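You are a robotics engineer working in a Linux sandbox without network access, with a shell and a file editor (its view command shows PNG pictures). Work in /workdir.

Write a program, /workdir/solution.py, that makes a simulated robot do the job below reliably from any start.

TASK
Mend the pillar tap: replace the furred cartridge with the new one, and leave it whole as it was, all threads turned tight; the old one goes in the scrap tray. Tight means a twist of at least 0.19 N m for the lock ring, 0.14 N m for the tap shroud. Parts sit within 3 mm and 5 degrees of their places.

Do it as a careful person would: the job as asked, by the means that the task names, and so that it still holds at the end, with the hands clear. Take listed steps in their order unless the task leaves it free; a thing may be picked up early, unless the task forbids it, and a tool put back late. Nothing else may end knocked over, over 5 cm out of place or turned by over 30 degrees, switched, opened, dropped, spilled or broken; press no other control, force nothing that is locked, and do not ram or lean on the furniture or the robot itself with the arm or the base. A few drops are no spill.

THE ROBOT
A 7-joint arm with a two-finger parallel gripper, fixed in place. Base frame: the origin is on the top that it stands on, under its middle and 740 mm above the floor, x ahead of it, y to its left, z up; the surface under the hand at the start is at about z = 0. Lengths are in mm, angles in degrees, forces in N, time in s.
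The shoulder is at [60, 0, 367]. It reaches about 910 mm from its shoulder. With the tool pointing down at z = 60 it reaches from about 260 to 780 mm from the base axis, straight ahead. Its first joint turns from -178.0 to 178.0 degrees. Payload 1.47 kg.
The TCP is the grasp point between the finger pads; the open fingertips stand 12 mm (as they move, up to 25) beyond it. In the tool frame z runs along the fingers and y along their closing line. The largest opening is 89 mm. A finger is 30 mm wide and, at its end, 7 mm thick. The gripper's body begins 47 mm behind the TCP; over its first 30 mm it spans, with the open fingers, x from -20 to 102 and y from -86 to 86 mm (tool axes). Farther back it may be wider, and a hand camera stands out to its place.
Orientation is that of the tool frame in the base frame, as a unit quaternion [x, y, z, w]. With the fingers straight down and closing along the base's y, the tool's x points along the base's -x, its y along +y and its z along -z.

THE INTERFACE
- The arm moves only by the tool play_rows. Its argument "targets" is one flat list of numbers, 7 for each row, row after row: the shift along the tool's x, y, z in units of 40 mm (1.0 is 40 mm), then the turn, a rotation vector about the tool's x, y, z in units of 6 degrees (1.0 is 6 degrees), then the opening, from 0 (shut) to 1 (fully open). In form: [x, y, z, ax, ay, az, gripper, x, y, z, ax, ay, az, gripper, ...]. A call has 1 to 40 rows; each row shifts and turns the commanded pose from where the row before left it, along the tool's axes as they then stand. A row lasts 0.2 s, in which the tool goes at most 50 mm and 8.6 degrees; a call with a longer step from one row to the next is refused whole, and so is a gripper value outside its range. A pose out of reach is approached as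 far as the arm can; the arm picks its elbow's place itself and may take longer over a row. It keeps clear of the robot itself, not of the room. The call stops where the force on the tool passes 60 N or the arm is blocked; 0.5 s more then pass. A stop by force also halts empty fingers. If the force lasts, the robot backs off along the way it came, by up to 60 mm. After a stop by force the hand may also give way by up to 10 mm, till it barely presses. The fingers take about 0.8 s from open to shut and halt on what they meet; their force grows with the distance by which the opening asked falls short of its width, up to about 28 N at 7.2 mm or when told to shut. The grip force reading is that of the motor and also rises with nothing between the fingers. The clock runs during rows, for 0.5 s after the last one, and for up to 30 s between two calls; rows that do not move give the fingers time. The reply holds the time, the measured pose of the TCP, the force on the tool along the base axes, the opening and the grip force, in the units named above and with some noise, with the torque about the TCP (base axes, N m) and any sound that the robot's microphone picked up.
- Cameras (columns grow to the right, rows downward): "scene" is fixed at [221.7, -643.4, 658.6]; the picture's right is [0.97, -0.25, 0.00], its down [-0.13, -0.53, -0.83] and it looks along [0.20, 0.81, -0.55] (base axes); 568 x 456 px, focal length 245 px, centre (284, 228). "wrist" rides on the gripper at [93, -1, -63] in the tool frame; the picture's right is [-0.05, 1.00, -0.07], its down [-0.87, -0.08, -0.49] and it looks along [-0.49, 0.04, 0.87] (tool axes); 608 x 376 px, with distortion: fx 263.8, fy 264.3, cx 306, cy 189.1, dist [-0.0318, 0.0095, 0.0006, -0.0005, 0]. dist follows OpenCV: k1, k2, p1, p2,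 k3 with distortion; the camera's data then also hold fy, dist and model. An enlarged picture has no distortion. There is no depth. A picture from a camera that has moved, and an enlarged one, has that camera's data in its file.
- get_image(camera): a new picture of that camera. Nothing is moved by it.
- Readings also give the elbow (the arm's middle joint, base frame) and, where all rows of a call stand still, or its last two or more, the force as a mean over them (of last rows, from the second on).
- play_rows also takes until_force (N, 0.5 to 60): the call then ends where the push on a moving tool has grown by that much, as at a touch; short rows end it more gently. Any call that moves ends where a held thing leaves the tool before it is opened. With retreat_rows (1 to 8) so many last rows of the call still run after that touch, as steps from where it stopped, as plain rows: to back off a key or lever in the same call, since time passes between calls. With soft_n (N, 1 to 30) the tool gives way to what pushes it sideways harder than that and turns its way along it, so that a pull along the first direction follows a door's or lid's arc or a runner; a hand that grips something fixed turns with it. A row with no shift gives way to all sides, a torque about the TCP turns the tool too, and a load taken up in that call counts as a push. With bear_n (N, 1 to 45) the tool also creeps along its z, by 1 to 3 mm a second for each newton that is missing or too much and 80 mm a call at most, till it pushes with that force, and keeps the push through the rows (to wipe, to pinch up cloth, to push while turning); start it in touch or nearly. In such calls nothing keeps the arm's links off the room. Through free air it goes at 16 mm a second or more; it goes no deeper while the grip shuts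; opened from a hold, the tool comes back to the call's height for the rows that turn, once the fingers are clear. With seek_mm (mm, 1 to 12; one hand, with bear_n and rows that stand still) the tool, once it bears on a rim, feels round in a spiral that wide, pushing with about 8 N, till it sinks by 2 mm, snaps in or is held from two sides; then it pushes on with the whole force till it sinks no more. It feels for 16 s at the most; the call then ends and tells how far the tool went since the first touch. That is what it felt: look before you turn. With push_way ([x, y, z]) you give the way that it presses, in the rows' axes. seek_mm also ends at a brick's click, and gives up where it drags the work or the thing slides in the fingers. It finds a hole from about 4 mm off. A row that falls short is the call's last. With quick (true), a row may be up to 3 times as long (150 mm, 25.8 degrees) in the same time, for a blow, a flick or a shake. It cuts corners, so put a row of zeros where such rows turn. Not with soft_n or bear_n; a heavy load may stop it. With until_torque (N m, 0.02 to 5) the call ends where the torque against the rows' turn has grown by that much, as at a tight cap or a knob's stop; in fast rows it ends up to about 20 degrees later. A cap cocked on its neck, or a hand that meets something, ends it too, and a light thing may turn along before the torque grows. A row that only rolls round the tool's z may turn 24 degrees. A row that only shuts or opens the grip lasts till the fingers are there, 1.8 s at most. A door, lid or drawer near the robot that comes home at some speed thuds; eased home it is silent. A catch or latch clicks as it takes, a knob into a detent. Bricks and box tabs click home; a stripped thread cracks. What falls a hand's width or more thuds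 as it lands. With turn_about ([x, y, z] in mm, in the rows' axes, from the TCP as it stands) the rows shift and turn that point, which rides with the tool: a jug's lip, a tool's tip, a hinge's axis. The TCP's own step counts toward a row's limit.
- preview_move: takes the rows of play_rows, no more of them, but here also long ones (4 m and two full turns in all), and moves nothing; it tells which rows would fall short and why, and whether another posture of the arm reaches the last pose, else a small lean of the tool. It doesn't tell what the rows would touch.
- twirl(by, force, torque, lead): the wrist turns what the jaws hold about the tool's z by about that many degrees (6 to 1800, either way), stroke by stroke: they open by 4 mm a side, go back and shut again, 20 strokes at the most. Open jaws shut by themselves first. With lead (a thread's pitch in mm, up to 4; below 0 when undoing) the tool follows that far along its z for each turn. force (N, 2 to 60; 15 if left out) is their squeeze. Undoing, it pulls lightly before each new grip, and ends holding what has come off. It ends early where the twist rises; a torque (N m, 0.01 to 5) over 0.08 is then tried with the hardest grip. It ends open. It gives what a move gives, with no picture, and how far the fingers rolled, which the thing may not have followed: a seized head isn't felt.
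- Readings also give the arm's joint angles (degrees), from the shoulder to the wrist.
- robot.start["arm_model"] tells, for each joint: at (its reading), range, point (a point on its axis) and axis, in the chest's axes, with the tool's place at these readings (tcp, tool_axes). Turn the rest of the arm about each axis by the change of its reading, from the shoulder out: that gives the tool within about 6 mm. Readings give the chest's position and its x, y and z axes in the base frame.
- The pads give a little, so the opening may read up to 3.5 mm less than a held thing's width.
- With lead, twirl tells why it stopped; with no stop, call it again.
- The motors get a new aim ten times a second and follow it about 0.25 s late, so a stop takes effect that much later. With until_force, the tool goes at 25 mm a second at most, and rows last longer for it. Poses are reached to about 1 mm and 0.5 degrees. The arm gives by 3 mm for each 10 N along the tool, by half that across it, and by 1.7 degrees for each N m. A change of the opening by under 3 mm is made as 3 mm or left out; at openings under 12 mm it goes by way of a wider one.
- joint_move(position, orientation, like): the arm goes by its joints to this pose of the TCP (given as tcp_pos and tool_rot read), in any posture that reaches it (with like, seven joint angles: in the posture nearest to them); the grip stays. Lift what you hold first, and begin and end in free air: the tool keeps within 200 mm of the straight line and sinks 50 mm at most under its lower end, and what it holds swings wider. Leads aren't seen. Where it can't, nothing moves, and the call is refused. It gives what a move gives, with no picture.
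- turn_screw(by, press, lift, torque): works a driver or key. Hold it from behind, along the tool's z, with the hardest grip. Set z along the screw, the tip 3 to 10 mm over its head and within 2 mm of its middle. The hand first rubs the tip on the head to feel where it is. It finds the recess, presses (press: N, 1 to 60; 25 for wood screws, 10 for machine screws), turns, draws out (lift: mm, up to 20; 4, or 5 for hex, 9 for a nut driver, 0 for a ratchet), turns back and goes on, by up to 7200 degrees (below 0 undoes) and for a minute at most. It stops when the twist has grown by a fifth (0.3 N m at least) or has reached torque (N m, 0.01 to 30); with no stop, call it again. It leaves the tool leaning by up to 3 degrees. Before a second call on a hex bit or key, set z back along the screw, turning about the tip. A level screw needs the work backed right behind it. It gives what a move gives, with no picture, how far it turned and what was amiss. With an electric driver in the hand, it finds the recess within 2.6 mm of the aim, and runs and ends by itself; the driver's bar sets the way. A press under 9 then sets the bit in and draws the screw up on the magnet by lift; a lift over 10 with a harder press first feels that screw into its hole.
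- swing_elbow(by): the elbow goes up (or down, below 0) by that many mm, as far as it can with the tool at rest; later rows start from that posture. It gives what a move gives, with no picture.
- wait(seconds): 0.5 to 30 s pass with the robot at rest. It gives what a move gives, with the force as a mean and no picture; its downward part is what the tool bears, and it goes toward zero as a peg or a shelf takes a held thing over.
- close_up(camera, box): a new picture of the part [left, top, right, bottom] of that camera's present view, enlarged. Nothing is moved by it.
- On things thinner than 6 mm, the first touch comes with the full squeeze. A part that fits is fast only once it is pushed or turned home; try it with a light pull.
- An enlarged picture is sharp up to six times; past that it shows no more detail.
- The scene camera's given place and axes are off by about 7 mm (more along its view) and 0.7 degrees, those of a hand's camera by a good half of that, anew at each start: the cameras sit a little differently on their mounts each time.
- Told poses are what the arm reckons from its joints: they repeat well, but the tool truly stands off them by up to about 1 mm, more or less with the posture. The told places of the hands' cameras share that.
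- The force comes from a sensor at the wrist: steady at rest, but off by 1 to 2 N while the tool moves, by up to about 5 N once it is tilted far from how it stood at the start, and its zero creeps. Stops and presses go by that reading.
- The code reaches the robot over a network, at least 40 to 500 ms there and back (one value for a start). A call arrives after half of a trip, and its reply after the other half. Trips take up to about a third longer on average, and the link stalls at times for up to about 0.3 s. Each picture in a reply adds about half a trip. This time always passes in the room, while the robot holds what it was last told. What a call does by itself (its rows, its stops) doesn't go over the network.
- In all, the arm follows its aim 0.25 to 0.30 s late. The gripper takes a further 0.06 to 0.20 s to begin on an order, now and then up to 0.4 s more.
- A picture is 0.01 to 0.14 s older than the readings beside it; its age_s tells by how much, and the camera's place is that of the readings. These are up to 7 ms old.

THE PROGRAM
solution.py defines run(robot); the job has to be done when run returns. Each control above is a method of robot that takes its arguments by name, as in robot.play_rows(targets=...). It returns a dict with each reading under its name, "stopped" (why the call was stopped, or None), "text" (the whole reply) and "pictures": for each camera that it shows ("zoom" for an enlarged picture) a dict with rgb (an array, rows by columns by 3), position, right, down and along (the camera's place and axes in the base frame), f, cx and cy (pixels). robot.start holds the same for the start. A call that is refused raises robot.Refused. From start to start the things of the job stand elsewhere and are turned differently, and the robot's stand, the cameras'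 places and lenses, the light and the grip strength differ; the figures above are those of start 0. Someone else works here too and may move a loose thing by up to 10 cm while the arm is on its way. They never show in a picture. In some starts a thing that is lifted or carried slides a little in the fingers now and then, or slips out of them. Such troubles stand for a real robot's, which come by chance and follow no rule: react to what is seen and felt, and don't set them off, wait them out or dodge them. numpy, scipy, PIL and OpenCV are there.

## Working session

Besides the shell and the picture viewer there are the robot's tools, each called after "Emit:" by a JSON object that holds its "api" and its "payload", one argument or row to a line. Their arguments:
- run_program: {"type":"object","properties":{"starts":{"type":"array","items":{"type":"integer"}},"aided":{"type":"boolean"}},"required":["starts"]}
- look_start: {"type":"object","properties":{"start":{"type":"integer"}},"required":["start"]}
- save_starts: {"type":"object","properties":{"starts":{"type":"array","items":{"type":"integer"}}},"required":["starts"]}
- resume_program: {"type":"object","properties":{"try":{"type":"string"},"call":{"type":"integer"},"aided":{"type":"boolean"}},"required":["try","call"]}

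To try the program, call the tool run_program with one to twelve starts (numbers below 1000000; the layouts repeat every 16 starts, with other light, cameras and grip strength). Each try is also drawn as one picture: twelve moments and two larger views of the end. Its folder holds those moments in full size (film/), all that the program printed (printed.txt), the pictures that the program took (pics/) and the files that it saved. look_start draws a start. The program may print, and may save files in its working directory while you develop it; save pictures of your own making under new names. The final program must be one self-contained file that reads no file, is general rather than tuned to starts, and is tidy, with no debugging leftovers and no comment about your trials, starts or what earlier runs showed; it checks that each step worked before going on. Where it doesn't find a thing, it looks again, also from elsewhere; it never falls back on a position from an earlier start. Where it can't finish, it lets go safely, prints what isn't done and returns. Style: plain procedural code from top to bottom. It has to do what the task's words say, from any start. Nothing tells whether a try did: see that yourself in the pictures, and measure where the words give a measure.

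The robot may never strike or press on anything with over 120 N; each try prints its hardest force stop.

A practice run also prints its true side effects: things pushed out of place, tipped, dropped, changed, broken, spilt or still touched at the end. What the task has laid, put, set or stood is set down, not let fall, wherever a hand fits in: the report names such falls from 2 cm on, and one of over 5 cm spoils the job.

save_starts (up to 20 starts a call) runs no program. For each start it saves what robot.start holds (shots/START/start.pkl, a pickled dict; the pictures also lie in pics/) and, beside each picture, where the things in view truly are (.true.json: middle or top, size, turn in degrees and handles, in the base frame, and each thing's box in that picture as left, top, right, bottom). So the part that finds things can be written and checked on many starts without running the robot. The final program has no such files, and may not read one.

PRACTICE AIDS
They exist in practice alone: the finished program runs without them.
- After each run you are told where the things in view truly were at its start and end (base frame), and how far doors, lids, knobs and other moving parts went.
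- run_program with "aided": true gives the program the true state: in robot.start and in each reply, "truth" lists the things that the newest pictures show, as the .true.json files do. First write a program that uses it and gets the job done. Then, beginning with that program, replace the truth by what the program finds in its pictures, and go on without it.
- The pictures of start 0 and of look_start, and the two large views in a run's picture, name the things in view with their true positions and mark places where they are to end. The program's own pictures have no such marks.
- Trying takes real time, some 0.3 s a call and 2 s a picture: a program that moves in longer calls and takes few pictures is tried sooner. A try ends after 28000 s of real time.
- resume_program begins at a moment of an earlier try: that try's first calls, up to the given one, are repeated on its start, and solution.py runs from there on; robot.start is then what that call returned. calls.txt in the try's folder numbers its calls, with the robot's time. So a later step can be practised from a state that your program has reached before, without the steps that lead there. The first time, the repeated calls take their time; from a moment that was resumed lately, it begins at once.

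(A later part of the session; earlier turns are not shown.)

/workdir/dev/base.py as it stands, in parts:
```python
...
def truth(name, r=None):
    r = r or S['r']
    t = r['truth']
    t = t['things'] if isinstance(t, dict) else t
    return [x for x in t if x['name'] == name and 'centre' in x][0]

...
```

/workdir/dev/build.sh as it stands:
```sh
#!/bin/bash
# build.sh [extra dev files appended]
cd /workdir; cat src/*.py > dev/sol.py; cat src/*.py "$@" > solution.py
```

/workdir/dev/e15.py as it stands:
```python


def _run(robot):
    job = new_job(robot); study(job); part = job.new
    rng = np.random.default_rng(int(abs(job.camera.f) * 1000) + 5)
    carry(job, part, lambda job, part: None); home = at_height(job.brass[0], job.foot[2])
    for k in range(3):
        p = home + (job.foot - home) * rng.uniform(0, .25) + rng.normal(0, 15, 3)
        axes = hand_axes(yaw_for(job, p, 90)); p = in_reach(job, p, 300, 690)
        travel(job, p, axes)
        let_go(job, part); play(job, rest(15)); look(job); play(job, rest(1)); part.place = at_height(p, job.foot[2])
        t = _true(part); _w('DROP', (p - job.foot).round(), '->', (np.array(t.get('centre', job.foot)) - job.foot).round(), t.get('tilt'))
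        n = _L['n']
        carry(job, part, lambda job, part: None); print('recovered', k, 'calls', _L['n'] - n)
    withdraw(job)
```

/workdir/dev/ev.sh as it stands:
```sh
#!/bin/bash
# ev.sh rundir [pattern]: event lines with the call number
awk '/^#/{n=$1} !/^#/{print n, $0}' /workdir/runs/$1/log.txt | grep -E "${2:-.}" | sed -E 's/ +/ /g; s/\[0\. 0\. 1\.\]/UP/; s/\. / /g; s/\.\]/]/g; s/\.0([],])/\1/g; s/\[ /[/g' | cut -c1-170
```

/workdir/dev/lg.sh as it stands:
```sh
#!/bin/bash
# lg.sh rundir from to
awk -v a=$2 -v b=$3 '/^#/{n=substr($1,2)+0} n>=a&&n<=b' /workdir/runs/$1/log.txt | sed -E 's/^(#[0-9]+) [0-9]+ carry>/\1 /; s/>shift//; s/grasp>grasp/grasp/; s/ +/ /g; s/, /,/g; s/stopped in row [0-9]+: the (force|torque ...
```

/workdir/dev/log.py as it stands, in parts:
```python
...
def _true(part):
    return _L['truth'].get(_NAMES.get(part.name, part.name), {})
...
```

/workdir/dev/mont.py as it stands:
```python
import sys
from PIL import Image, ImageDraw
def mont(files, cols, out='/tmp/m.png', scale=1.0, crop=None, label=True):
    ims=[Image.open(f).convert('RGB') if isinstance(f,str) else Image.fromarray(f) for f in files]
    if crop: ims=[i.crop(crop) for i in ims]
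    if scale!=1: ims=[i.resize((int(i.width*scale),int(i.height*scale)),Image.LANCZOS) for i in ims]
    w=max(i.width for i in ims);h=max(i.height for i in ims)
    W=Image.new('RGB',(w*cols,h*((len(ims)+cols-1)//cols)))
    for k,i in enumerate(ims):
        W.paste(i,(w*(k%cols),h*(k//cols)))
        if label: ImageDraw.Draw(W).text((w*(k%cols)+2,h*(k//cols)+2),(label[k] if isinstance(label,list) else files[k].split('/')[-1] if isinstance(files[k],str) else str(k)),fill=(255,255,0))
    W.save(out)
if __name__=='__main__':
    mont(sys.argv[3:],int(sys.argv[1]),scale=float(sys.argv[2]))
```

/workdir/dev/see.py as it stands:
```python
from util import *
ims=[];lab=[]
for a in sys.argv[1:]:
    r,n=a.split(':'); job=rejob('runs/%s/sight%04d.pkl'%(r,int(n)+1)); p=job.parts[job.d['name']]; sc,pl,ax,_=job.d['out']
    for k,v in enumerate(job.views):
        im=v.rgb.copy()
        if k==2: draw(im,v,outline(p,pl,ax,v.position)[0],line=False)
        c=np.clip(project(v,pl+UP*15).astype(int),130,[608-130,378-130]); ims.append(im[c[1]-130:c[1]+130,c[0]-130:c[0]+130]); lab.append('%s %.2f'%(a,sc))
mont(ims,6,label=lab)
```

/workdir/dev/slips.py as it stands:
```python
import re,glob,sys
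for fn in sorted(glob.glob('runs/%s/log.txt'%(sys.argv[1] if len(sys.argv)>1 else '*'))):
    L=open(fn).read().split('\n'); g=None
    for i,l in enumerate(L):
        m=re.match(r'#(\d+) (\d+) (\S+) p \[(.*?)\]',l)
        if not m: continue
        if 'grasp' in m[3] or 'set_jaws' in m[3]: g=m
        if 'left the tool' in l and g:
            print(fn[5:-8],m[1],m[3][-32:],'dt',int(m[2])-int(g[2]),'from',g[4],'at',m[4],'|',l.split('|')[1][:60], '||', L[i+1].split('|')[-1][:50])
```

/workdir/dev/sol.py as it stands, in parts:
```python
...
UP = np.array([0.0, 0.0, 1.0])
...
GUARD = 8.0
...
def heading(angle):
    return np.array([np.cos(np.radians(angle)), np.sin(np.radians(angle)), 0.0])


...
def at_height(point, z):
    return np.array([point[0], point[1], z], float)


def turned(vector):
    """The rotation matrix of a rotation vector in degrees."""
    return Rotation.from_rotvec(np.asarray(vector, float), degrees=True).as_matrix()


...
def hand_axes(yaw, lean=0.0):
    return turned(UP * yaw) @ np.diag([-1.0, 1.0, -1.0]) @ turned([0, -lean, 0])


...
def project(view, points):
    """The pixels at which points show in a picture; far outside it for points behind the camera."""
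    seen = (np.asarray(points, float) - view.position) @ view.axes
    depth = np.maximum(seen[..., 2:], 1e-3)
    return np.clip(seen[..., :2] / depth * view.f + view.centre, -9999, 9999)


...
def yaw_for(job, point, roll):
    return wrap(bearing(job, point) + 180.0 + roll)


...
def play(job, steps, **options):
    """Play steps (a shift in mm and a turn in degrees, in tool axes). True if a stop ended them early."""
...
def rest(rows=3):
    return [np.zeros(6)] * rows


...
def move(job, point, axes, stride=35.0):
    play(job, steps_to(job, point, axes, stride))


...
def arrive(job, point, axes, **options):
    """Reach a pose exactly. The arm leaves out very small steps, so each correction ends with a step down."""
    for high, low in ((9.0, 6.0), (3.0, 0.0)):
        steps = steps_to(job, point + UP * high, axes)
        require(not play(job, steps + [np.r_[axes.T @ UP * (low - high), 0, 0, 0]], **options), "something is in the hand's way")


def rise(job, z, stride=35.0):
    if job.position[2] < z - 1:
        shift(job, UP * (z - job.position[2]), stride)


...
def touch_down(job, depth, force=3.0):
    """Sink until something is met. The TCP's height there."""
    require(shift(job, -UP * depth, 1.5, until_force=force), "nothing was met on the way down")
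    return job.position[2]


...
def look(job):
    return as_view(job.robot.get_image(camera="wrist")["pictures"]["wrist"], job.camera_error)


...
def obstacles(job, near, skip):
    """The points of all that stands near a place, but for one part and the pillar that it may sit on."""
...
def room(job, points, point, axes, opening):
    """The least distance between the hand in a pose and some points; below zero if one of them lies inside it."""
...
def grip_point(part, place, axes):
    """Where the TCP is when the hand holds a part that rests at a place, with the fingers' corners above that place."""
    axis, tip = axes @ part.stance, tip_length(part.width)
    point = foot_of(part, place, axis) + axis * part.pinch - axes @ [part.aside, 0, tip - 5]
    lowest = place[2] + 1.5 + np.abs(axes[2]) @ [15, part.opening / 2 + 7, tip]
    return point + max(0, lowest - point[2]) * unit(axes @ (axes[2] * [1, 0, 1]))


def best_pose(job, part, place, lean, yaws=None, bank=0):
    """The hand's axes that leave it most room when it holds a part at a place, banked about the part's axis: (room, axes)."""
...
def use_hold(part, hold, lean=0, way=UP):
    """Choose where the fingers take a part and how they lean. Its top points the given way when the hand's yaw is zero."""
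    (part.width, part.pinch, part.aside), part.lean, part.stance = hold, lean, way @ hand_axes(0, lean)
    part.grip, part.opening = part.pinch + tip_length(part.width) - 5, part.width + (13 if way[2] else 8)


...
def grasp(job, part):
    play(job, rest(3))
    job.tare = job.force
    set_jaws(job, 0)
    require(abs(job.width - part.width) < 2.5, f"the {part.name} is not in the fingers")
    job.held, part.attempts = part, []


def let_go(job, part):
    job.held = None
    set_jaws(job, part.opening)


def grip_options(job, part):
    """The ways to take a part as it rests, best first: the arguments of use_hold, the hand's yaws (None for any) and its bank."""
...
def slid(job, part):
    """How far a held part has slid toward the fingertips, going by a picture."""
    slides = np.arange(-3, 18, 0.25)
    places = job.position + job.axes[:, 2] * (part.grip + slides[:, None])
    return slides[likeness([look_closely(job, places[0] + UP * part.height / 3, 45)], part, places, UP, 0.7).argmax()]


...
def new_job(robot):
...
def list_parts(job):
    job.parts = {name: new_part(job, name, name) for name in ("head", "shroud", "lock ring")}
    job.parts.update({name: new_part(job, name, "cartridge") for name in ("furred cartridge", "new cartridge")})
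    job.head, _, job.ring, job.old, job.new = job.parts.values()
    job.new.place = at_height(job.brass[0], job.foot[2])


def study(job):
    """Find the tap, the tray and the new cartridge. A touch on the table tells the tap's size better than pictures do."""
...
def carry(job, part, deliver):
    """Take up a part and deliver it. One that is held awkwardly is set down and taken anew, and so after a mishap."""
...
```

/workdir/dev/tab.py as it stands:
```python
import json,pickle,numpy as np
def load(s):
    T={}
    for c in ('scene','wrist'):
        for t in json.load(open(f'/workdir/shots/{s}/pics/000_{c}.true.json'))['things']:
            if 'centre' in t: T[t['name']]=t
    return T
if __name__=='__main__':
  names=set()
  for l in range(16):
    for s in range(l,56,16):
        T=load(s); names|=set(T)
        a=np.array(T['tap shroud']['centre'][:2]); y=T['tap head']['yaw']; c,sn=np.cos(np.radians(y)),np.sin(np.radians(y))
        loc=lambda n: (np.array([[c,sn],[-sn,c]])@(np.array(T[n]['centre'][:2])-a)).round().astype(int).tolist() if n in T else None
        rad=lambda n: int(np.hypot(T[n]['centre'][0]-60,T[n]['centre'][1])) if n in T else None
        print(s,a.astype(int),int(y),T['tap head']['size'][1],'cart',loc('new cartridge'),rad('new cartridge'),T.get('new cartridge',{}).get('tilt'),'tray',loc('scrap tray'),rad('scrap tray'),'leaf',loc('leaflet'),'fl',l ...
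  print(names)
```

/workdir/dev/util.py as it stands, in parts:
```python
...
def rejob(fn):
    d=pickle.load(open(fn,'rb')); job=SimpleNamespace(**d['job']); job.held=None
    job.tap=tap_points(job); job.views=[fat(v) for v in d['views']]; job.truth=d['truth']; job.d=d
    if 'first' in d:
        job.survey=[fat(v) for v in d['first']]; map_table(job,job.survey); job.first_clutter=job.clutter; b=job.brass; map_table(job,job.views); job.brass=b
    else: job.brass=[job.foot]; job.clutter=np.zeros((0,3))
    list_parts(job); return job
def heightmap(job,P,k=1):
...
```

```bash
cd /workdir && python3 dev/slips.py '033*' | cut -c1-200; for s in 1 6 8; do echo "== $s"; dev/ev.sh 033_start$s 'DROP|CHOOSE|-> 0\.[5-9]' | sed 's/ new cartridge//; s/CHOOSE_HOLD/H/; s/SIGHT \[[^]]*\] ->//' | tr '\n' ' ' | cut -c1-2600; echo; done
```

```text
033_start0 70 _run>travel>move dt 6 from 615.2, 177.9, 60.9 at 612.6, 181.7, 244.6 |  new cartridge [495, 186, 11] y-97 t94 || 
033_start1 120 _run>carry>park>travel>move dt 9 from 559.9, 236.4, 28.6 at 512.2, -122.1, 349.3 |  new cartridge [499, -181, 11] y171 t101 ||  new cartridge [498, -183, 4] y161 t90
033_start8 118 run>carry>park>travel>rise>shift dt 3 from 417.1, 72.5, 21.6 at 416.2, 72.9, 147.0 |  new cartridge [474, 7, 9] y-130 t93 ||  new cartridge [470, 12, 3] y-135 t90
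033_start8 426 _run>carry>park>travel>move dt 6 from 607.7, -144.9, 24.2 at 606.5, -150.3, 236.6 |  new cartridge [631, -203, 3] y-156 t90 ||  new cartridge [631, -204, 3] y-156 t90
033_start8 499 run>carry>park>travel>rise>shift dt 2 from 607.3, -146.2, 24.0 at 606.9, -145.4, 59.4 |  new cartridge [604, -163, 3] y6 t90 in(43,-2,40) ||  
033_start8 546 run>carry>park>travel>rise>shift dt 4 from 609.8, -147.0, 23.8 at 610.3, -146.9, 218.0 |  new cartridge [634, -67, 3] y18 t96 ||  new cartridge [635, -62, 3] y-15 t90
033_start8 595 run>carry>park>travel>rise>shift dt 4 from 632.0, -68.1, 22.6 at 631.0, -67.8, 221.5 |  new cartridge [581, -227, 3] y5 t102 ||  new cartridge [581, -224, 3] y-19 t90
033_start8 644 _run>carry>park>travel>move dt 7 from 580.9, -221.5, 24.6 at 585.8, -210.0, 235.3 |  new cartridge [610, -282, 19] y-25 t52 ||  new cartridge [623, -281, 3] y-148 t90
== 1
#58  0.62 [462.9 184.7 -6.8] UP true [462, 184, 25] -49.0 0 #58 H (0, 40, -90) #74 DROP [84 62 4] -> [199 140 11] 90 #107  0.57 [564.8 248.6 -6.8] [0.77 0.64 0 ] true [564, 248, 4] 130.0 90 #107 H (-40, 26, 14) #232  0.63 [499.5 -181.7 -6.8] [-0.33 -0.95 0 ] true [498, -183, 4] 161.0 90 #232 H (30, 26, -87) #258  0.64 [515.8 -112.3 -6.8] UP true [514, -113, 25] -54.0 0 #258 H (0, 40, 90) #274 DROP [100 58 -1] -> [116 20 11] 90 #308  0.65 [481.2 129.1 -6.8] [0.26 -0.97 0 ] true [481, 128, 4] 15.0 90 #308 H (-16, 26, -92) #325  0.65 [481.2 129 -6.8] [0.26 -0.97 0 ] true [481, 128, 3] 15.0 90 #325 H (0, 26, 88) #341  0.64 [481.2 129 -6.8] [0.26 -0.97 0 ] true [481, 128, 3] 15.0 90 #341 H (-24, 26, -92) #358  0.64 [481.2 129 -6.8] [0.26 -0.97 0 ] true [481, 128, 3] 15.0 90 #358 H (-8, -6, -92) #383  0.63 [515.7 -111.5 -6.8] [0.24 0.97 0 ] true [515, -112, 3] 166.0 90 #383 H (30, 26, 90) #408  0.64 [514.5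 -111.4 -6.8] UP true [513, -112, 25] 132.0 0 #408 H (0, 40, 90) #424 DROP [109 41 3] -> [128 26 11] 90 #432  0.65 [493.2 135.5 -6.8] [-0.19 -0.98 0 ] true [493, 134, 4] 169.0 90 #432 H (-8, -6, -118) #457  0.61 [515.9 -112.2 -6.8] [0.24 0.97 0 ] true [515, -113, 3] -14.0 90 #457 H (30, 26, 90) #482  0.64 [514.9 -112 -6.8] UP true [514, -113, 25] -70.0 0 #482 H (0, 40, 90) 

== 6
#58  0.65 [592.4 30.7 -4.2] UP true [592, 31, 28] 161.0 0 #58 H (0, 39, -20) #74 DROP [151 -41 -1] -> [134 -73 10] 90 #151  0.64 [553.1 4.5 -4.2] [0.94 0.34 0 ] true [553, 5, 6] 111.0 90 #151 H (0, 26, 19) #176  0.64 [498.9 -170.7 -4.2] [0.36 0.93 0 ] true [499, -170, 6] 159.0 90 #176 H (30, 26, 90) #201  0.66 [499.4 -173.8 -4.2] UP true [499, -174, 28] 163.0 0 #201 H (0, 39, 90) #217 DROP [167 -21 -14] -> [119 -6 10] 90 #255  0.63 [538.2 72.7 -4.2] [-0.97 0.24 0 ] true [538, 72, 6] -104.0 90 #255 H (0, 26, -23) #281  0.64 [498.2 -169.3 -4.2] [-0.37 -0.93 0 ] true [498, -170, 6] -21.0 90 #281 H (30, 26, -91) #309  0.65 [499.4 -173 -4.2] UP true [499, -173, 28] 109.0 0 #309 H (0, 39, 90) #325 DROP [130 -34 -11] -> [205 62 10] 90 #359  0.65 [624.8 140.5 -4.2] [0.82 -0.57 0 ] true [624, 140, 6] 55.0 90 #370  0.63 [624.8 140.3 -4.2] [0.82 -0.57 0 ] true [624, 140, 6] 55.0 90 #381  0.63 [624.8 140.3 -4.2] [0.82 -0.57 0 ] true [624, 140, 6] 55.0 90 #392  0.63 [625 140.2 -4.2] [0.82 -0.57 0 ] true [624, 140, 6] 55.0 90 #403  0.63 [625 140.5 -4.2] [0.82 -0.57 0 ] true [624, 140, 6] 55.0 90 #414  0.64 [624.8 140.5 -4.2] [0.82 -0.57 0 ] true [624, 140, 6] 55.0 90 

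== 8
#58  0.62 [459.3 -5 -8.3] UP true [461, -5, 24] -173.0 0 #58 H (0, 39, 100) #74 DROP [-43 -91 -8] -> [-87 -38 11] 90 #107  0.61 [440 43.8 -8.3] [-0.63 0.78 0 ] true [441, 44, 3] -141.0 90 #107 H (-8, 65, -58) #154  0.61 [468.3 11.8 -8.3] [0.71 -0.71 0 ] true [470, 12, 3] -135.0 90 #154 H (0, 65, 133) #168  0.60 [468.1 12 -8.3] [0.71 -0.71 0 ] true [470, 12, 3] -135.0 90 #168 H (-8, 65, 133) #182  0.58 [468.1 12.1 -8.3] [0.71 -0.71 0 ] true [470, 12, 3] -135.0 90 #182 H (0, 65, -47) #196  0.60 [468.4 11.8 -8.3] [0.71 -0.71 0 ] true [470, 12, 3] -135.0 90 #196 H (8, 65, -47) #210  0.62 [468.2 12 -8.3] [0.71 -0.71 0 ] true [470, 12, 3] -135.0 90 #210 H (-40, 26, 133) #235  0.61 [608.8 -147.7 -8.3] [-0.28 -0.96 0 ] true [610, -148, 3] 164.0 90 #235 H (30, 26, -91) #260  0.61 [607.5 -149.6 -8.3] UP true [609, -150, 24] -89.0 0 #260 H (0, 39, 90) #276 DROP [-77 -63 -20] -> [-169 9 11] 90 #312  0.62 [358.1 90.3 -8.3] [-0.79 0.62 0 ] true [359, 91, 3] -128.0 90 #312 H (0, 26, 125) #339  0.61 [607.8 -146.5 -8.3] [-0.26 -0.97 0 ] true [609, -147, 3] -15.0 90 #339 H (30, 26, -90) #364  0.61 [606.3 -148.8 -8.3] UP true [608, -149, 24] -161.0 0 #364 H (0, 39, 90) #380 DROP [-40 -102 19] -> [-19 -124 11] 90 #388  0.62 [507.2 -41.2 -8.3] [0.74 -0.67 0 ] true [509, -42, 3] -132.0 90 #388 H (0, 26, -37) #414  0.60 [607.3 -148.3 -8.3] [-0.28 -0.96 0 ] true [608, -149, 3] 165.0 90 #414 H (30, 26, -91) #463  0.61 [630.5 -203.5 -8.3] [-0.41 0.91 0 ] true [631, -204, 3] -156.0 90 #463 H (0, 26, 134) #488  0.61 [607.3 -148.7 -8.3] [-0.26 -0.97 0 ] true [608, -150, 3] -15.0 90 #488 H (30, 26, -90) #510  0.60 [603 -161.9 -8.3] [0.1 -0.99 0 ] true [604, -163, 3] 6.0 90 #510 H (0, 26, -67) #535  0.60 [609.8 -149 -8.3] [-0.26 -0.97 0 ] true [611, -150, 3] -15.0 90 #535 H (30, 26, -90) #584  0.60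 [634 -61.8 -8.3] [0.26 0.97 0 ] true [635, -62, 3] -15.0 90 #584 H (8, 26, -99) #632  0.61 [580.1 -223.5 -8.3] [-0.34 -0.94 0 ] true [581, -224, 3] -19.0 90 #632 H (30, 26, -87) #681  0.64 [622.1 -279.8 -8.3] [0.53 -0.85 0 ] true [623, -281, 3] -148.0 90 
```

```bash
cd /workdir && for r in "244 250" "423 427" "497 500" "544 547" "593 596"; do dev/lg.sh 033_start8 $r | grep '^#' | sed 's/_run>carry>//' | cut -c1-150; echo; done; grep -h "left the tool" runs/033_start8/log.txt | sed 's/.* w / w /' | cut -c1-60
```

```text
#244 474 pick_up>grasp>set_jaws p [609.4,-144.7,24.8] y74.0 F [-0.2,0.1,1.0] T 0.01 w 20.8 | new cartridge [609,-148,3] y164 t90 in(14,-1,17)
#245 476 pick_up>rise p [609.6,-144.6,54.3] y74.0 F [-0.1,0.4,-0.2] T 0.0 w 20.8 | new cartridge [609,-148,32] y164 t90 in(14,-0,18)
#246 478 park>travel>rise p [609.4,-145.4,236.1] y74.0 F [-0.1,-0.1,0.0] T 0.02 w 20.8 | new cartridge [609,-149,214] y164 t90 in(14,-1,17)
#247 486 park>travel>move p [602.2,-169.2,236.8] y-105.1 F [0.3,0.1,0.5] T 0.06 w 20.5 | new cartridge [608,-148,240] y-89 t0 in(14,0,17)
#248 494 park>set_down>arrive p [602.3,-169.5,57.9] y-105.2 F [0.3,-0.1,0.8] T 0.06 w 20.5 | new cartridge [609,-148,61] y-89 t0 in(14,1,18)
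#249 495 park>set_down>arrive p [602.2,-169.2,52.1] y-105.3 F [0.3,-0.2,0.6] T 0.08 w 20.5 | new cartridge [609,-148,56] y-89 t0 in(14,1,17)
#250 500 park>set_down>touch_down p [602.3,-170.8,20.5] y-105.3 F [0.2,0.3,1.8] T 0.08 w 20.5 STOP | new cartridge [609,-150,24] y-89 t0 in(14,1,17)

#423 891 pick_up>grasp>set_jaws p [607.7,-144.9,24.2] y74.1 F [-0.2,-0.1,1.1] T 0.0 w 20.5 | new cartridge [607,-149,3] y164 t90 in(14,-0,16)
#424 892 pick_up>rise p [607.5,-144.8,54.7] y74.1 F [-0.1,-0.1,0.3] T 0.0 w 20.5 | new cartridge [607,-149,33] y164 t90 in(14,-1,17)
#425 894 park>travel>rise p [606.9,-144.3,236.4] y74.1 F [-0.4,0.6,0.4] T -0.03 w 20.5 | new cartridge [606,-148,215] y164 t90 in(14,-0,17)
#426 897 park>travel>move p [606.5,-150.3,236.6] y121.5 F [-0.8,0.7,0.5] T -0.01 w 0.0 thud stopped in row 9: the held thing left the tool; the comman
#427 899 recover p [606.5,-150.5,236.8] y121.4 F [-0.6,0.3,0.6] T -0.01 w 0.0 | new cartridge [631,-204,3] y-156 t90

#497 1046 pick_up>grasp>set_jaws p [607.3,-146.2,24.0] y74.7 F [-0.6,-0.0,1.4] T -0.03 w 20.5 | new cartridge [607,-149,3] y-16 t90 in(13,-1,17)
#498 1047 pick_up>rise p [607.0,-145.3,54.0] y74.7 F [-0.4,-0.2,0.8] T -0.02 w 20.5 | new cartridge [607,-154,12] y15 t118 in(28,-2,32)
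#499 1048 park>travel>rise p [606.9,-145.4,59.4] y74.7 F [-0.5,-0.1,0.9] T -0.02 w 0.0 stopped in row 1: the held thing left the tool; the commanded p
#500 1050 recover p [606.8,-145.4,59.4] y74.7 F [-0.4,-0.2,1.2] T -0.02 w 0.0 | 

#544 1155 pick_up>grasp>set_jaws p [609.8,-147.0,23.8] y75.0 F [-0.6,-0.2,1.4] T -0.03 w 20.5 | new cartridge [610,-150,3] y-15 t90 in(13,-1,17)
#545 1156 pick_up>rise p [609.7,-146.3,53.3] y75.0 F [-0.4,-0.1,0.5] T -0.01 w 20.5 | new cartridge [610,-149,32] y-16 t90 in(13,-1,17)
#546 1159 park>travel>rise p [610.3,-146.9,218.0] y74.8 F [-0.3,-0.1,1.8] T -0.01 w 0.0 thud stopped in row 8: the held thing left the tool; the comma
#547 1160 recover p [610.6,-146.5,218.2] y75.0 F [-0.6,0.0,1.1] T -0.04 w 0.0 | new cartridge [635,-62,3] y-15 t90

#593 1244 pick_up>grasp>set_jaws p [632.0,-68.1,22.6] y75.3 F [-0.8,-0.1,0.9] T 0.0 w 20.5 | new cartridge [634,-62,3] y-15 t90 in(-4,-0,20)
#594 1246 pick_up>rise p [632.4,-67.9,52.7] y75.3 F [-0.5,-0.4,0.6] T 0.0 w 20.5 | new cartridge [635,-62,33] y-15 t90 in(-4,-1,20)
#595 1248 park>travel>rise p [631.0,-67.8,221.5] y75.3 F [-0.9,-0.2,1.0] T -0.02 w 0.0 thud stopped in row 8: the held thing left the tool; the comman
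#596 1250 recover p [631.4,-67.8,221.6] y75.3 F [-0.7,-0.1,1.0] T -0.01 w 0.0 | new cartridge [581,-224,3] y-19 t90

 w 0.0  stopped in row 5: the held thing left the tool; the 
 w 0.0 thud stopped in row 9: the held thing left the tool; 
 w 0.0  stopped in row 1: the held thing left the tool; the 
 w 0.0 thud stopped in row 8: the held thing left the tool; 
 w 0.0 thud stopped in row 8: the held thing left the tool; 
 w 0.0 thud stopped in row 9: the held thing left the tool; 
```

```bash
cd /workdir && cat > dev/slides.py <<'EOF'
import re,glob,sys
for pat in sys.argv[1:]:
  for fn in sorted(glob.glob('/workdir/runs/%s/log.txt'%pat)):
    out=[];cur=None
    def close(tag=''):
        global cur
        if cur and (cur['n']>1 or tag):
            a,b=cur['a'],cur['b']; dz=b[2]-a[2]; tw=(b[3]-a[3]+180)%360-180
            out.append(cur['name']+(tag or (('(%d,%d,%d)'%(b[0]-a[0],dz,tw if a[4]<5 and b[4]<5 else 0)) if abs(dz)>1 or (abs(tw)>2.5 and a[4]<5 and b[4]<5) else '')))
        cur=None
    for l in open(fn):
        if l.startswith('DROP'): cur=None; out.append('inj')
        m=re.match(r'#(\d+) (\d+) (\S+) p \[(.*?)\] y(\S+)',l)
        if not m: continue
        ks={k[0].strip():k for k in re.findall(r'([a-z ]+) \[[^]]*\] y(\S+) t(\d+) in\((\S+),(\S+),(\S+)\)',l.split('|')[-1])}
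        val=lambda k:(int(k[3]),int(k[4]),int(k[5]),int(k[1])-float(m[5]),int(k[2]))
        if 'left the tool' in l: close('!OUT'); continue
        if 'let_go' in m[3] or 'touch_down' in m[3] or 'recover' in m[3]: close(); continue
        if 'grasp' in m[3] and 'set_jaws' in m[3] and ks:
            w=float(re.search(r' w (\S+)',l)[1])
            for nm,lo,hi,s in (('tap head',42,55,'H'),('tap shroud',42,55,'S'),('lock ring',32,42,'R'),('furred cartridge',5,25,'O'),('new cartridge',5,25,'N')):
                if nm in ks and lo<w<hi: cur=dict(key=nm,name=s,a=val(ks[nm]),b=val(ks[nm]),n=0); break
        elif cur and cur['key'] in ks:
            cur['b']=val(ks[cur['key']]); cur['n']+='travel' in m[3]
    print(fn[14:-8],' '.join(out))
EOF
python3 dev/slides.py '025*' '027*' '028*' '030*' '032*' '033*'
```

```text
025_start0 
025_start11 R S H
025_start12 R(0,-1,178) O
025_start4 R(-1,0,-178)
025_start5 R(1,-1,-179) O R S
025_start7 S(0,1,179) R(0,0,-178)
027_start0 
027_start10 
027_start14 
027_start4 S
027_start7 
027_start9 
028_start0 R(0,3,1)
028_start10 R
028_start14 N S H
028_start4 N
028_start7 N(0,1,2) R H(0,1,-4)
028_start9 R
030_start48 N!OUT
030_start49 N R S
030_start50 N S H
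030_start51 N!OUT N!OUT
030_start53 R
030_start54 N S
032_start1 S inj
032_start11 inj N R
032_start13 inj O inj N N N N N N N N N N N N N N
032_start2 inj
032_start53 inj
032_start8 inj
033_start0 N!OUT
033_start1 N inj N!OUT N inj N N inj N
033_start10 inj N N N inj N N inj N N
033_start13 inj N inj N N N inj
033_start6 N inj N N inj N N inj
033_start8 N inj N!OUT N N N inj N N N inj N!OUT N!OUT N N!OUT N!OUT N!OUT
```

```bash
cd /workdir
cat > dev/t2.py <<'EOF'
from util import *
ims=[]
for r in ('033_start6','033_start8'):
    job=rejob(sorted(glob.glob('runs/%s/survey*.pkl'%r))[-1])
    ims.append(cv2.resize(heightmap(job,np.concatenate([job.clutter,job.tap])),(608,608),interpolation=cv2.INTER_AREA))
    c=np.array(job.truth['new cartridge']['centre']); vs=sorted(job.views,key=lambda v:np.linalg.norm(project(v,c)-v.centre))
    ims.append(np.vstack([vs[0].rgb,vs[1].rgb])[:608])
mont(ims,2)
EOF
python3 dev/t2.py; grep -E "arrive.*stopped in row" runs/033_start[18]/log.txt | sed -E 's/runs.033_//; s/_run>carry>//; s/ J \[[^]]*\]//; s/stopped.*\|/|/' | cut -c1-170
```

```text
start1/log.txt:#314 615 pick_up>arrive p [480.1, 137.4, 40.8] y104.9 F [-0.5, 0.8, 3.2] T -0.08 w 28.8  | new cartridge [481, 128, 3] y15 t90 in(-1,2,39)
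start1/log.txt:#330 652 pick_up>arrive p [478.1, 143.3, 35.2] y-75.1 F [0.4, 0.9, 0.5] T -0.02 w 28.8  | scrap tray [559, 91, 6] y-9 t0
start1/log.txt:#347 689 pick_up>arrive p [479.3, 138.0, 35.1] y105.1 F [0.2, 1.4, 1.8] T -0.1 w 28.8  | scrap tray [562, 90, 6] y-9 t0
start8/log.txt:#157 273 pick_up>arrive p [491.8, -12.0, 127.1] y-44.9 F [-0.2, 0.1, 0.1] T 0.0 w 15.7  | 
start8/log.txt:#171 308 pick_up>arrive p [492.7, -14.2, 126.2] y-45.2 F [-0.7, -0.1, 0.7] T 0.02 w 15.7  | 
start8/log.txt:#185 339 pick_up>arrive p [492.2, -11.5, 126.9] y134.8 F [-0.4, 0.1, 0.2] T 0.01 w 15.7  | 
start8/log.txt:#199 373 pick_up>arrive p [494.9, -13.9, 126.5] y135.3 F [-0.8, 0.4, 1.1] T 0.03 w 15.7  | 
```

View /tmp/m.png

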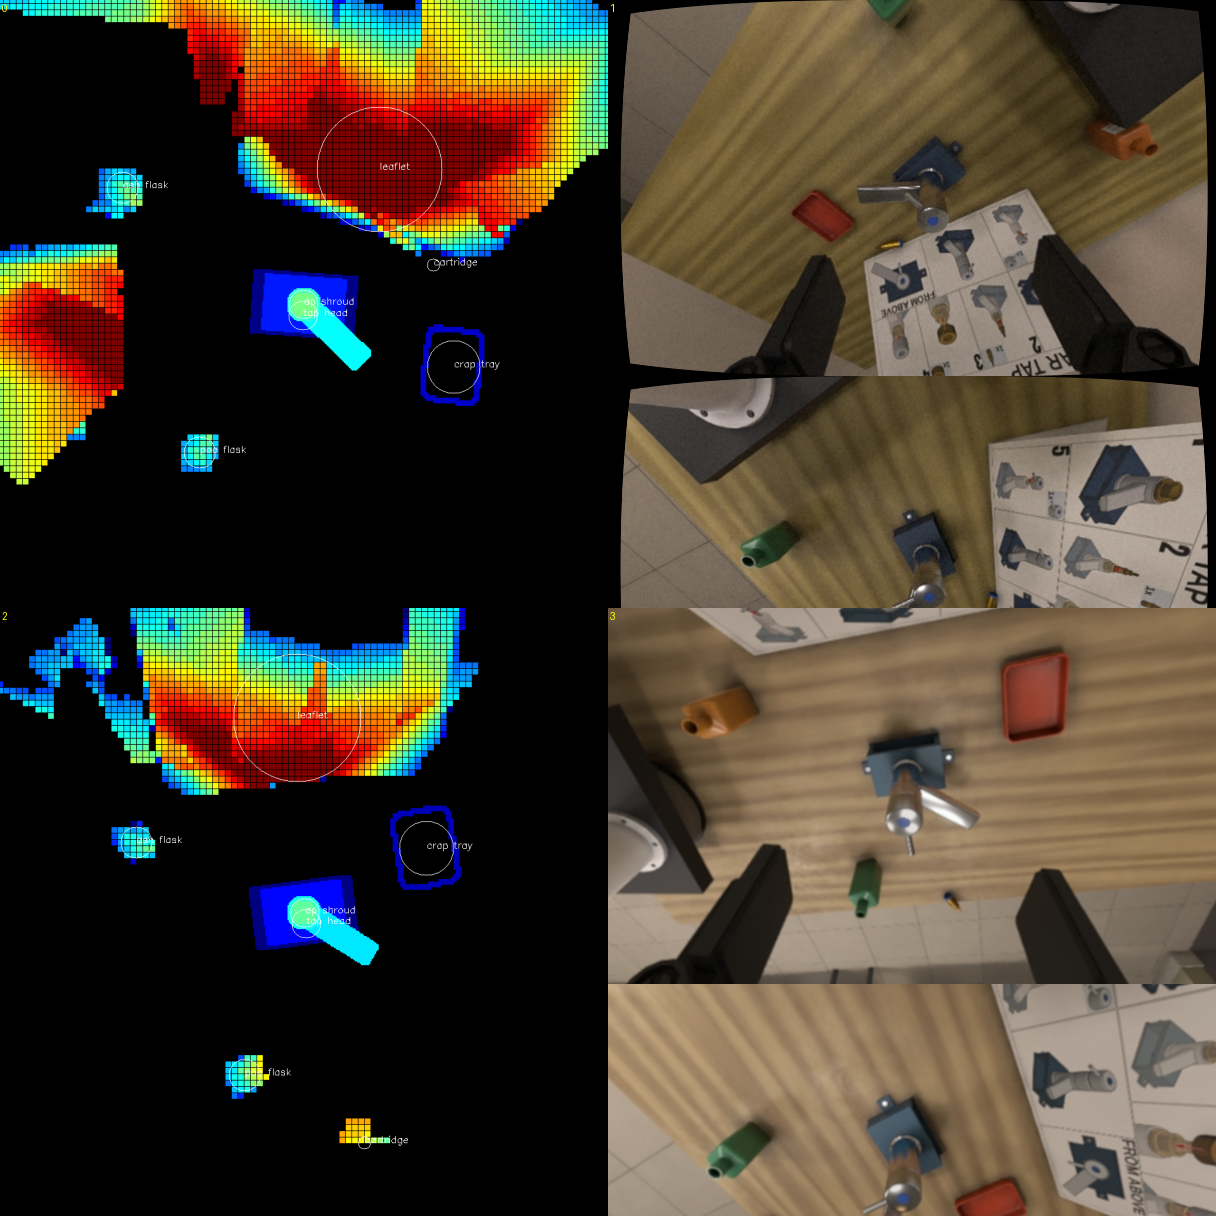

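```bash
cd /workdir && cat > dev/t2.py <<'EOF'
from util import *
r='033_start6'
job=rejob(sorted(glob.glob('runs/%s/survey*.pkl'%r))[-1]); d=pickle.load(open(sorted(glob.glob('runs/%s/sight*.pkl'%r))[-1],'rb'))
p=job.new; _,p.place,p.axis,_=d['out']; print(job.truth['leaflet'])
O=[]
for n,(hold,lean,way,yaws,bank) in enumerate(grip_options(job,p)):
    use_hold(p,hold,lean,way); g,ax=best_pose(job,p,p.place,lean,yaws,bank)
    if ax is not None:
        P=obstacles(job,p.place,p); pt=grip_point(p,p.place,ax); P=P[np.linalg.norm(P-pt,axis=1)<200]
        O.append((g,n,np.round(hold),lean,bank,P,pt,ax,p.opening))
for g,n,hold,lean,bank,P,pt,ax,op in sorted(O,key=lambda o:-o[0])[:6]:
    w=P[np.argmin([room(job,q[None],pt,ax,op) for q in P])]; print('%.1f'%g,n,hold,lean,bank,'worst',w-p.place)
t=job.truth['leaflet']; L=(job.clutter-t['centre'])@turned(UP*t['yaw']); print('part in leaflet frame',(p.place-t['centre'])@turned(UP*t['yaw']))
for x in (-120,-60,0,60,120,160):
    print(x,[int(L[(abs(L[:,0]-x)<10)&(abs(job.clutter[:,2]-job.foot[2]-z)<5)&(L[:,1]>-170),1].min(initial=0)) for z in range(0,280,30)])
EOF
python3 dev/t2.py; python3 dev/see.py 033_start6:414
```

```text
{'name': 'leaflet', 'centre': [539.0, 291.0, 132.0], 'size': [431.0, 198.0, 272.0], 'yaw': -18.0, 'tilt': 0, 'foot_top_z': [-4.0, 268.0]}
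-5.1 38 [21. 26. -8.] -32 14 worst [44.6 17.2 80. ]
-5.2 40 [ 21.  26. -10.] -40 14 worst [44.6 17.2 80. ]
-6.6 35 [21. 26.  6.] 24 14 worst [ 34.6  27.2 100. ]
-7.6 34 [21. 26. -6.] -24 14 worst [ 24.6  27.2 110. ]
-8.6 95 [ 63.  32. -10.] -40 0 worst [-15.4  27.2  20. ]
-9.9 93 [63. 32. -8.] -32 0 worst [ 14.6  37.2 130. ]
part in leaflet frame [ 128.07 -116.65 -136.2 ]
-120 [-93, -93, -87, -84, -74, -74, -71, -62, -40, -33]
-60 [-94, -94, -87, -87, -78, -78, -65, -65, -65, -56]
0 [-88, -88, -88, -85, -78, -78, -69, -69, -66, -66]
60 [-91, -91, -88, -98, -98, -98, -91, -69, -60, -38]
120 [-92, -92, -92, -82, -82, -70, -60, -38, -19, 0]
160 [-96, -96, -89, -80, -67, -48, -26, -16, 0, 0]
```

View /tmp/m.png

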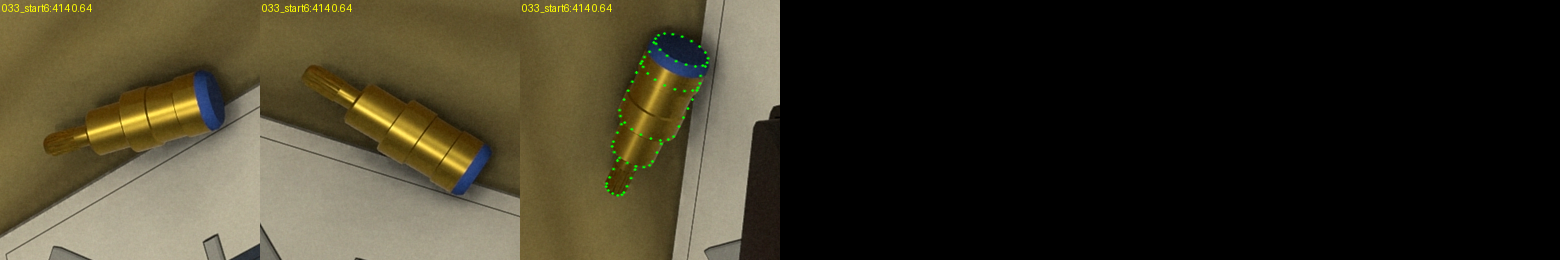

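```bash
cd /workdir && cat > dev/e16.py <<'EOF'


def _run(robot):
    job = new_job(robot); study(job); part = job.new
    carry(job, part, park); home = part.place.copy(); out = []
    for k in range(16):
        look(job); play(job, rest(1)); t = _true(part)
        if t['tilt'] > 20:
            part.place = at_height(t['centre'], job.foot[2]); carry(job, part, park); look(job); play(job, rest(1)); t = _true(part)
        part.place, part.axis = at_height(t['centre'], job.foot[2]), UP
        use_hold(part, np.array([(16, 39.5, 0), (21, 16, 0)][k % 2]) * job.scale)
        axes = hand_axes(yaw_for(job, home, 90)); point = grip_point(part, part.place, axes); job.opening = part.opening
        rise(job, job.foot[2] + 100); move(job, at_height(point, job.foot[2] + 100), axes)
        try:
            arrive(job, point, axes, until_force=GUARD); grasp(job, part)
            rise(job, job.position[2] + 30, 15)
            for d in (35, -35, 35, -35, 0): move(job, at_height(home + heading(job.lever + 90) * d, point[2] + 30), axes, 20)
            s = slid(job, part)
            touch_down(job, 44); out.append('NB'[k % 2] + '%.0f/%.0f' % (job.position[2] - point[2] + 1.5, s))
        except Mishap as e:
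            out.append('NB'[k % 2] + ('!OUT' if 'slipped' in str(e) else '?')); job.held = None; play(job, rest(5))
        let_go(job, part)
    print(*out)
EOF
dev/build.sh dev/log.py dev/e16.py
```

```text
(no output)
```

Emit:
{"api": "run_program", "payload": {
  "starts": [0,8,51,48],
  "aided": true
}}

```text
start 0: the program ran to its end; ended at 580 s after 334 calls; force stops 0; side effects: the hand isn't clear of new cartridge; picture: runs/034_start0/film.png
truly, at the start (base frame, mm): new cartridge middle [614.0, 179.0, 32.0], turned -95.0 degrees; tap shroud middle [468.0, 89.0, 128.0], turned 137.0 degrees; tap head middle [465.0, 72.0, 162.0], turned -10.0 degrees; scrap tray top [652.0, 56.0, 4.0], turned 122.0 degrees; shampoo flask middle [277.0, -57.0, 60.0], turned -4.0 degrees; scrap tray middle [652.0, 56.0, 11.0], turned 122.0 degrees
truly, at the end (base frame, mm): new cartridge middle [459.0, -81.0, 32.0], turned 0.0 degrees; scrap tray top [652.0, 56.0, 4.0], turned 122.0 degrees; shampoo flask middle [277.0, -57.0, 60.0], turned -4.0 degrees; scrap tray middle [652.0, 56.0, 11.0], turned 122.0 degrees
N1/-1 B!OUT N1/-2 B2/1 N2/-0 B2/-0 N2/0 B3/1 N2/-1 B1/-2 N1/-1 B2/-0 N!OUT B2/-0 N1/-2 B1/-1

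start 8: the program ran to its end; ended at 941 s after 535 calls; force stops 0; side effects: the hand isn't clear of new cartridge; picture: runs/034_start8/film.png
truly, at the start (base frame, mm): new cartridge middle [461.0, -5.0, 24.0], turned -173.0 degrees; tap shroud middle [529.0, 82.0, 119.0], turned -109.0 degrees; tap head middle [531.0, 65.0, 152.0], turned 7.0 degrees; scrap tray top [721.0, 184.0, -3.0], turned -80.0 degrees; shampoo flask middle [434.0, -174.0, 52.0], turned 20.0 degrees
truly, at the end (base frame, mm): new cartridge middle [669.0, -148.0, 24.0], turned -70.0 degrees; tap shroud middle [529.0, 82.0, 119.0], turned -109.0 degrees; tap head middle [531.0, 65.0, 152.0], turned 7.0 degrees; shampoo flask middle [434.0, -174.0, 52.0], turned 20.0 degrees
Trying again, as the new cartridge slipped
Trying again, as the new cartridge slipped
Trying again, as the new cartridge slipped
Trying again, as the new cartridge slipped
N1/-1 B2/-2 N4/2 B!OUT N2/0 B1/-1 N2/1 B1/-1 N2/0 B2/0 N2/-0 B2/-1 N1/1 B!OUT N1/-0 B2/-0

start 51: the program ran to its end; ended at 497 s after 340 calls; force stops 0; side effects: the hand isn't clear of new cartridge; picture: runs/034_start51/film.png
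truly, at the start (base frame, mm): new cartridge middle [657.0, 156.0, 31.0], turned -118.0 degrees; tap shroud middle [503.0, 98.0, 122.0], turned 159.0 degrees; tap head middle [502.0, 81.0, 155.0], turned -2.0 degrees; scrap tray top [787.0, 95.0, 4.0], turned 15.0 degrees; shampoo flask middle [382.0, -117.0, 60.0], turned -18.0 degrees
truly, at the end (base frame, mm): new cartridge middle [514.0, -72.0, 31.0], turned 115.0 degrees; scrap tray top [787.0, 95.0, 4.0], turned 15.0 degrees; shampoo flask middle [382.0, -117.0, 60.0], turned -18.0 degrees; scrap tray middle [787.0, 95.0, 11.0], turned 15.0 degrees; leaflet middle [604.0, 345.0, 124.0], turned -15.0 degrees; hand wash flask middle [285.0, 300.0, 60.0], turned 33.0 degrees
N1/-0 B2/0 N2/1 B1/-2 N5/2 B0/0 N1/-1 B2/0 N!OUT B2/0 N1/-1 B2/-0 N1/0 B1/-0 N2/-0 B2/1

start 48: the program ran to its end; ended at 568 s after 335 calls; force stops 0; side effects: the hand isn't clear of new cartridge; picture: runs/034_start48/film.png
truly, at the start (base frame, mm): new cartridge middle [614.0, 179.0, 32.0], turned -95.0 degrees; tap shroud middle [468.0, 89.0, 128.0], turned 137.0 degrees; tap head middle [465.0, 72.0, 162.0], turned -10.0 degrees; scrap tray top [652.0, 56.0, 4.0], turned 122.0 degrees; shampoo flask middle [277.0, -57.0, 60.0], turned -4.0 degrees
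truly, at the end (base frame, mm): new cartridge middle [458.0, -82.0, 32.0], turned 45.0 degrees; scrap tray top [652.0, 56.0, 4.0], turned 122.0 degrees; shampoo flask middle [277.0, -57.0, 60.0], turned -4.0 degrees; scrap tray middle [652.0, 56.0, 11.0], turned 122.0 degrees
N2/-0 B!OUT N1/-2 B2/0 N1/-0 B2/0 N2/-1 B!OUT N1/-1 B2/0 N2/0 B2/0 N2/-1 B2/0 N1/-1 B2/-0
```

```bash
cd /workdir && python3 dev/slips.py '034*' | cut -c1-170; dev/ev.sh 034_start8 'CHOOSE' | sed 's/ new cartridge//; s/CHOOSE_HOLD/H/' | tr '\n' ' '; echo; python3 - <<'EOF'
import re
L=[re.match(r'#(\d+) (\d+) (\S+)',l) for l in open('/workdir/runs/030_start54/log.txt')]
L=[m for m in L if m]; prev=None; t0=0; out=[]
for a,b in zip(L,L[1:]):
    k='>'.join(b[3].split('>')[1:3])
    if k!=prev:
        out.append('%s %d'%(prev,int(a[2])-t0)); t0=int(a[2]); prev=k
print('; '.join(out))
EOF
```

```text
034_start0 281 _run>rise>shift dt 2 from 457.9, -81.0, 60.6 at 457.8, -81.0, 90.6 |  new cartridge [465, -82, 32] y1 t1 in(1,7,59) ||  new cartridge [466, -81, 32] y1 t0 
034_start51 219 _run>rise>shift dt 2 from 513.4, -70.9, 58.3 at 512.9, -70.7, 88.5 |  new cartridge [505, -71, 31] y115 t1 in(-1,-8,58) ||  new cartridge [505, -71, 31] y
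034_start8 68 _run>carry>pick_up>rise>shift dt 2 from 458.7, -5.0, 51.5 at 458.7, -5.1, 81.9 |  new cartridge [452, -6, 25] y-176 t3 in(-0,-7,57) ||  new cartridge [454, 
034_start8 92 _run>carry>park>set_down>arrive dt 11 from 452.1, -6.1, 51.9 at 558.0, -77.8, 157.7 |  new cartridge [558, -78, 32] y112 t2 ||  new cartridge [588, -53, 3] 
034_start8 142 _run>carry>park>travel>move dt 6 from 581.6, -57.5, 23.6 at 598.2, -96.6, 236.6 |  new cartridge [678, -262, 10] y34 t85 ||  new cartridge [679, -267, 3] y
034_start8 192 _run>carry>park>set_down>arrive dt 13 from 680.7, -271.3, 22.1 at 609.1, -142.6, 188.3 |  new cartridge [612, -109, 3] y-6 t94 ||  new cartridge [610, -114
#58 H (0, 39, 100) #79 H (0, 39, 90) #130 H (8, 26, -134) #179 H (0, 26, 145) #230 H (0, 26, 91) #257 H (30, 26, 90) 
None 0; study_tap>find_dot 10; study_tap>go_round 20; study_tap>move 3; study_tap 1; study_tap>move 3; study_tap 1; study_tap>move 4; study_tap 0; study_tap>move 4; study_tap 1; study_tap>move 2; study_tap 1; study_tap>set_jaws 3; study_tap>touch_down 4; study_tap>rise 1; travel>rise 2; travel>move 4; arrive 10; touch_down>shift 2; rise>shift 3; pick_up>travel 4; pick_up>arrive 5; pick_up>grasp 3; pick_up>pull_out 12; park>travel 7; park>set_down 20; pick_up>travel 4; pick_up>arrive 6; pick_up>grasp 3; pick_up>unscrew 46; pick_up>pull_out 7; park>travel 8; park>set_down 19; pick_up>travel 3; pick_up>arrive 5; pick_up>grasp 3; pick_up>unscrew 64; pick_up>pull_out 7; park>travel 5; park>set_down 19; pick_up>travel 5; pick_up>arrive 5; pick_up>grasp 3; pick_up>pull_out 19; scrap>travel 5; scrap>arrive 7; scrap>set_down 13; locate>sight_part 15; pick_up>travel 6; pick_up>arrive 11; pick_up>grasp 3; pick_up>rise 1; push_in>lower_on 16; push_in><genexpr 22; push_in>ease 8; push_in>check_seated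 18; locate>sight_part 15; pick_up>travel 3; pick_up>arrive 13; pick_up>grasp 3; pick_up>rise 1; screw_on>lower_on 19; screw_on>regrip 8; screw_on>roll_hand 4; screw_on>regrip 12; screw_on>roll_hand 4; screw_on>regrip 12; screw_on>roll_hand 4; screw_on>regrip 12; screw_on>roll_hand 5; screw_on>regrip 11; screw_on>roll_hand 5; screw_on>regrip 11; screw_on>roll_hand 2; screw_on>tighten 12; screw_on>check_seated 17; locate>sight_part 14; pick_up>travel 8; pick_up>arrive 12; pick_up>grasp 3; pick_up>rise 2; screw_on>lower_on 22; screw_on>regrip 8; screw_on>roll_hand 4; screw_on>regrip 12; screw_on>roll_hand 4; screw_on>regrip 12; screw_on>roll_hand 4; screw_on>regrip 12; screw_on>roll_hand 3; screw_on>tighten 3; screw_on>check_seated 18; locate>sight_part 15; pick_up>travel 7; pick_up>arrive 12; pick_up>grasp 4; pick_up>rise 1; snap_on>lower_on 19; snap_on>check_seated 16; snap_on>set_jaws 3; snap_on>travel 1; snap_on>arrive 3; snap_on 1; snap_on>touch_down 3; snap_on>ease 19; snap_on>rise 2; snap_on>check_seated 14
```

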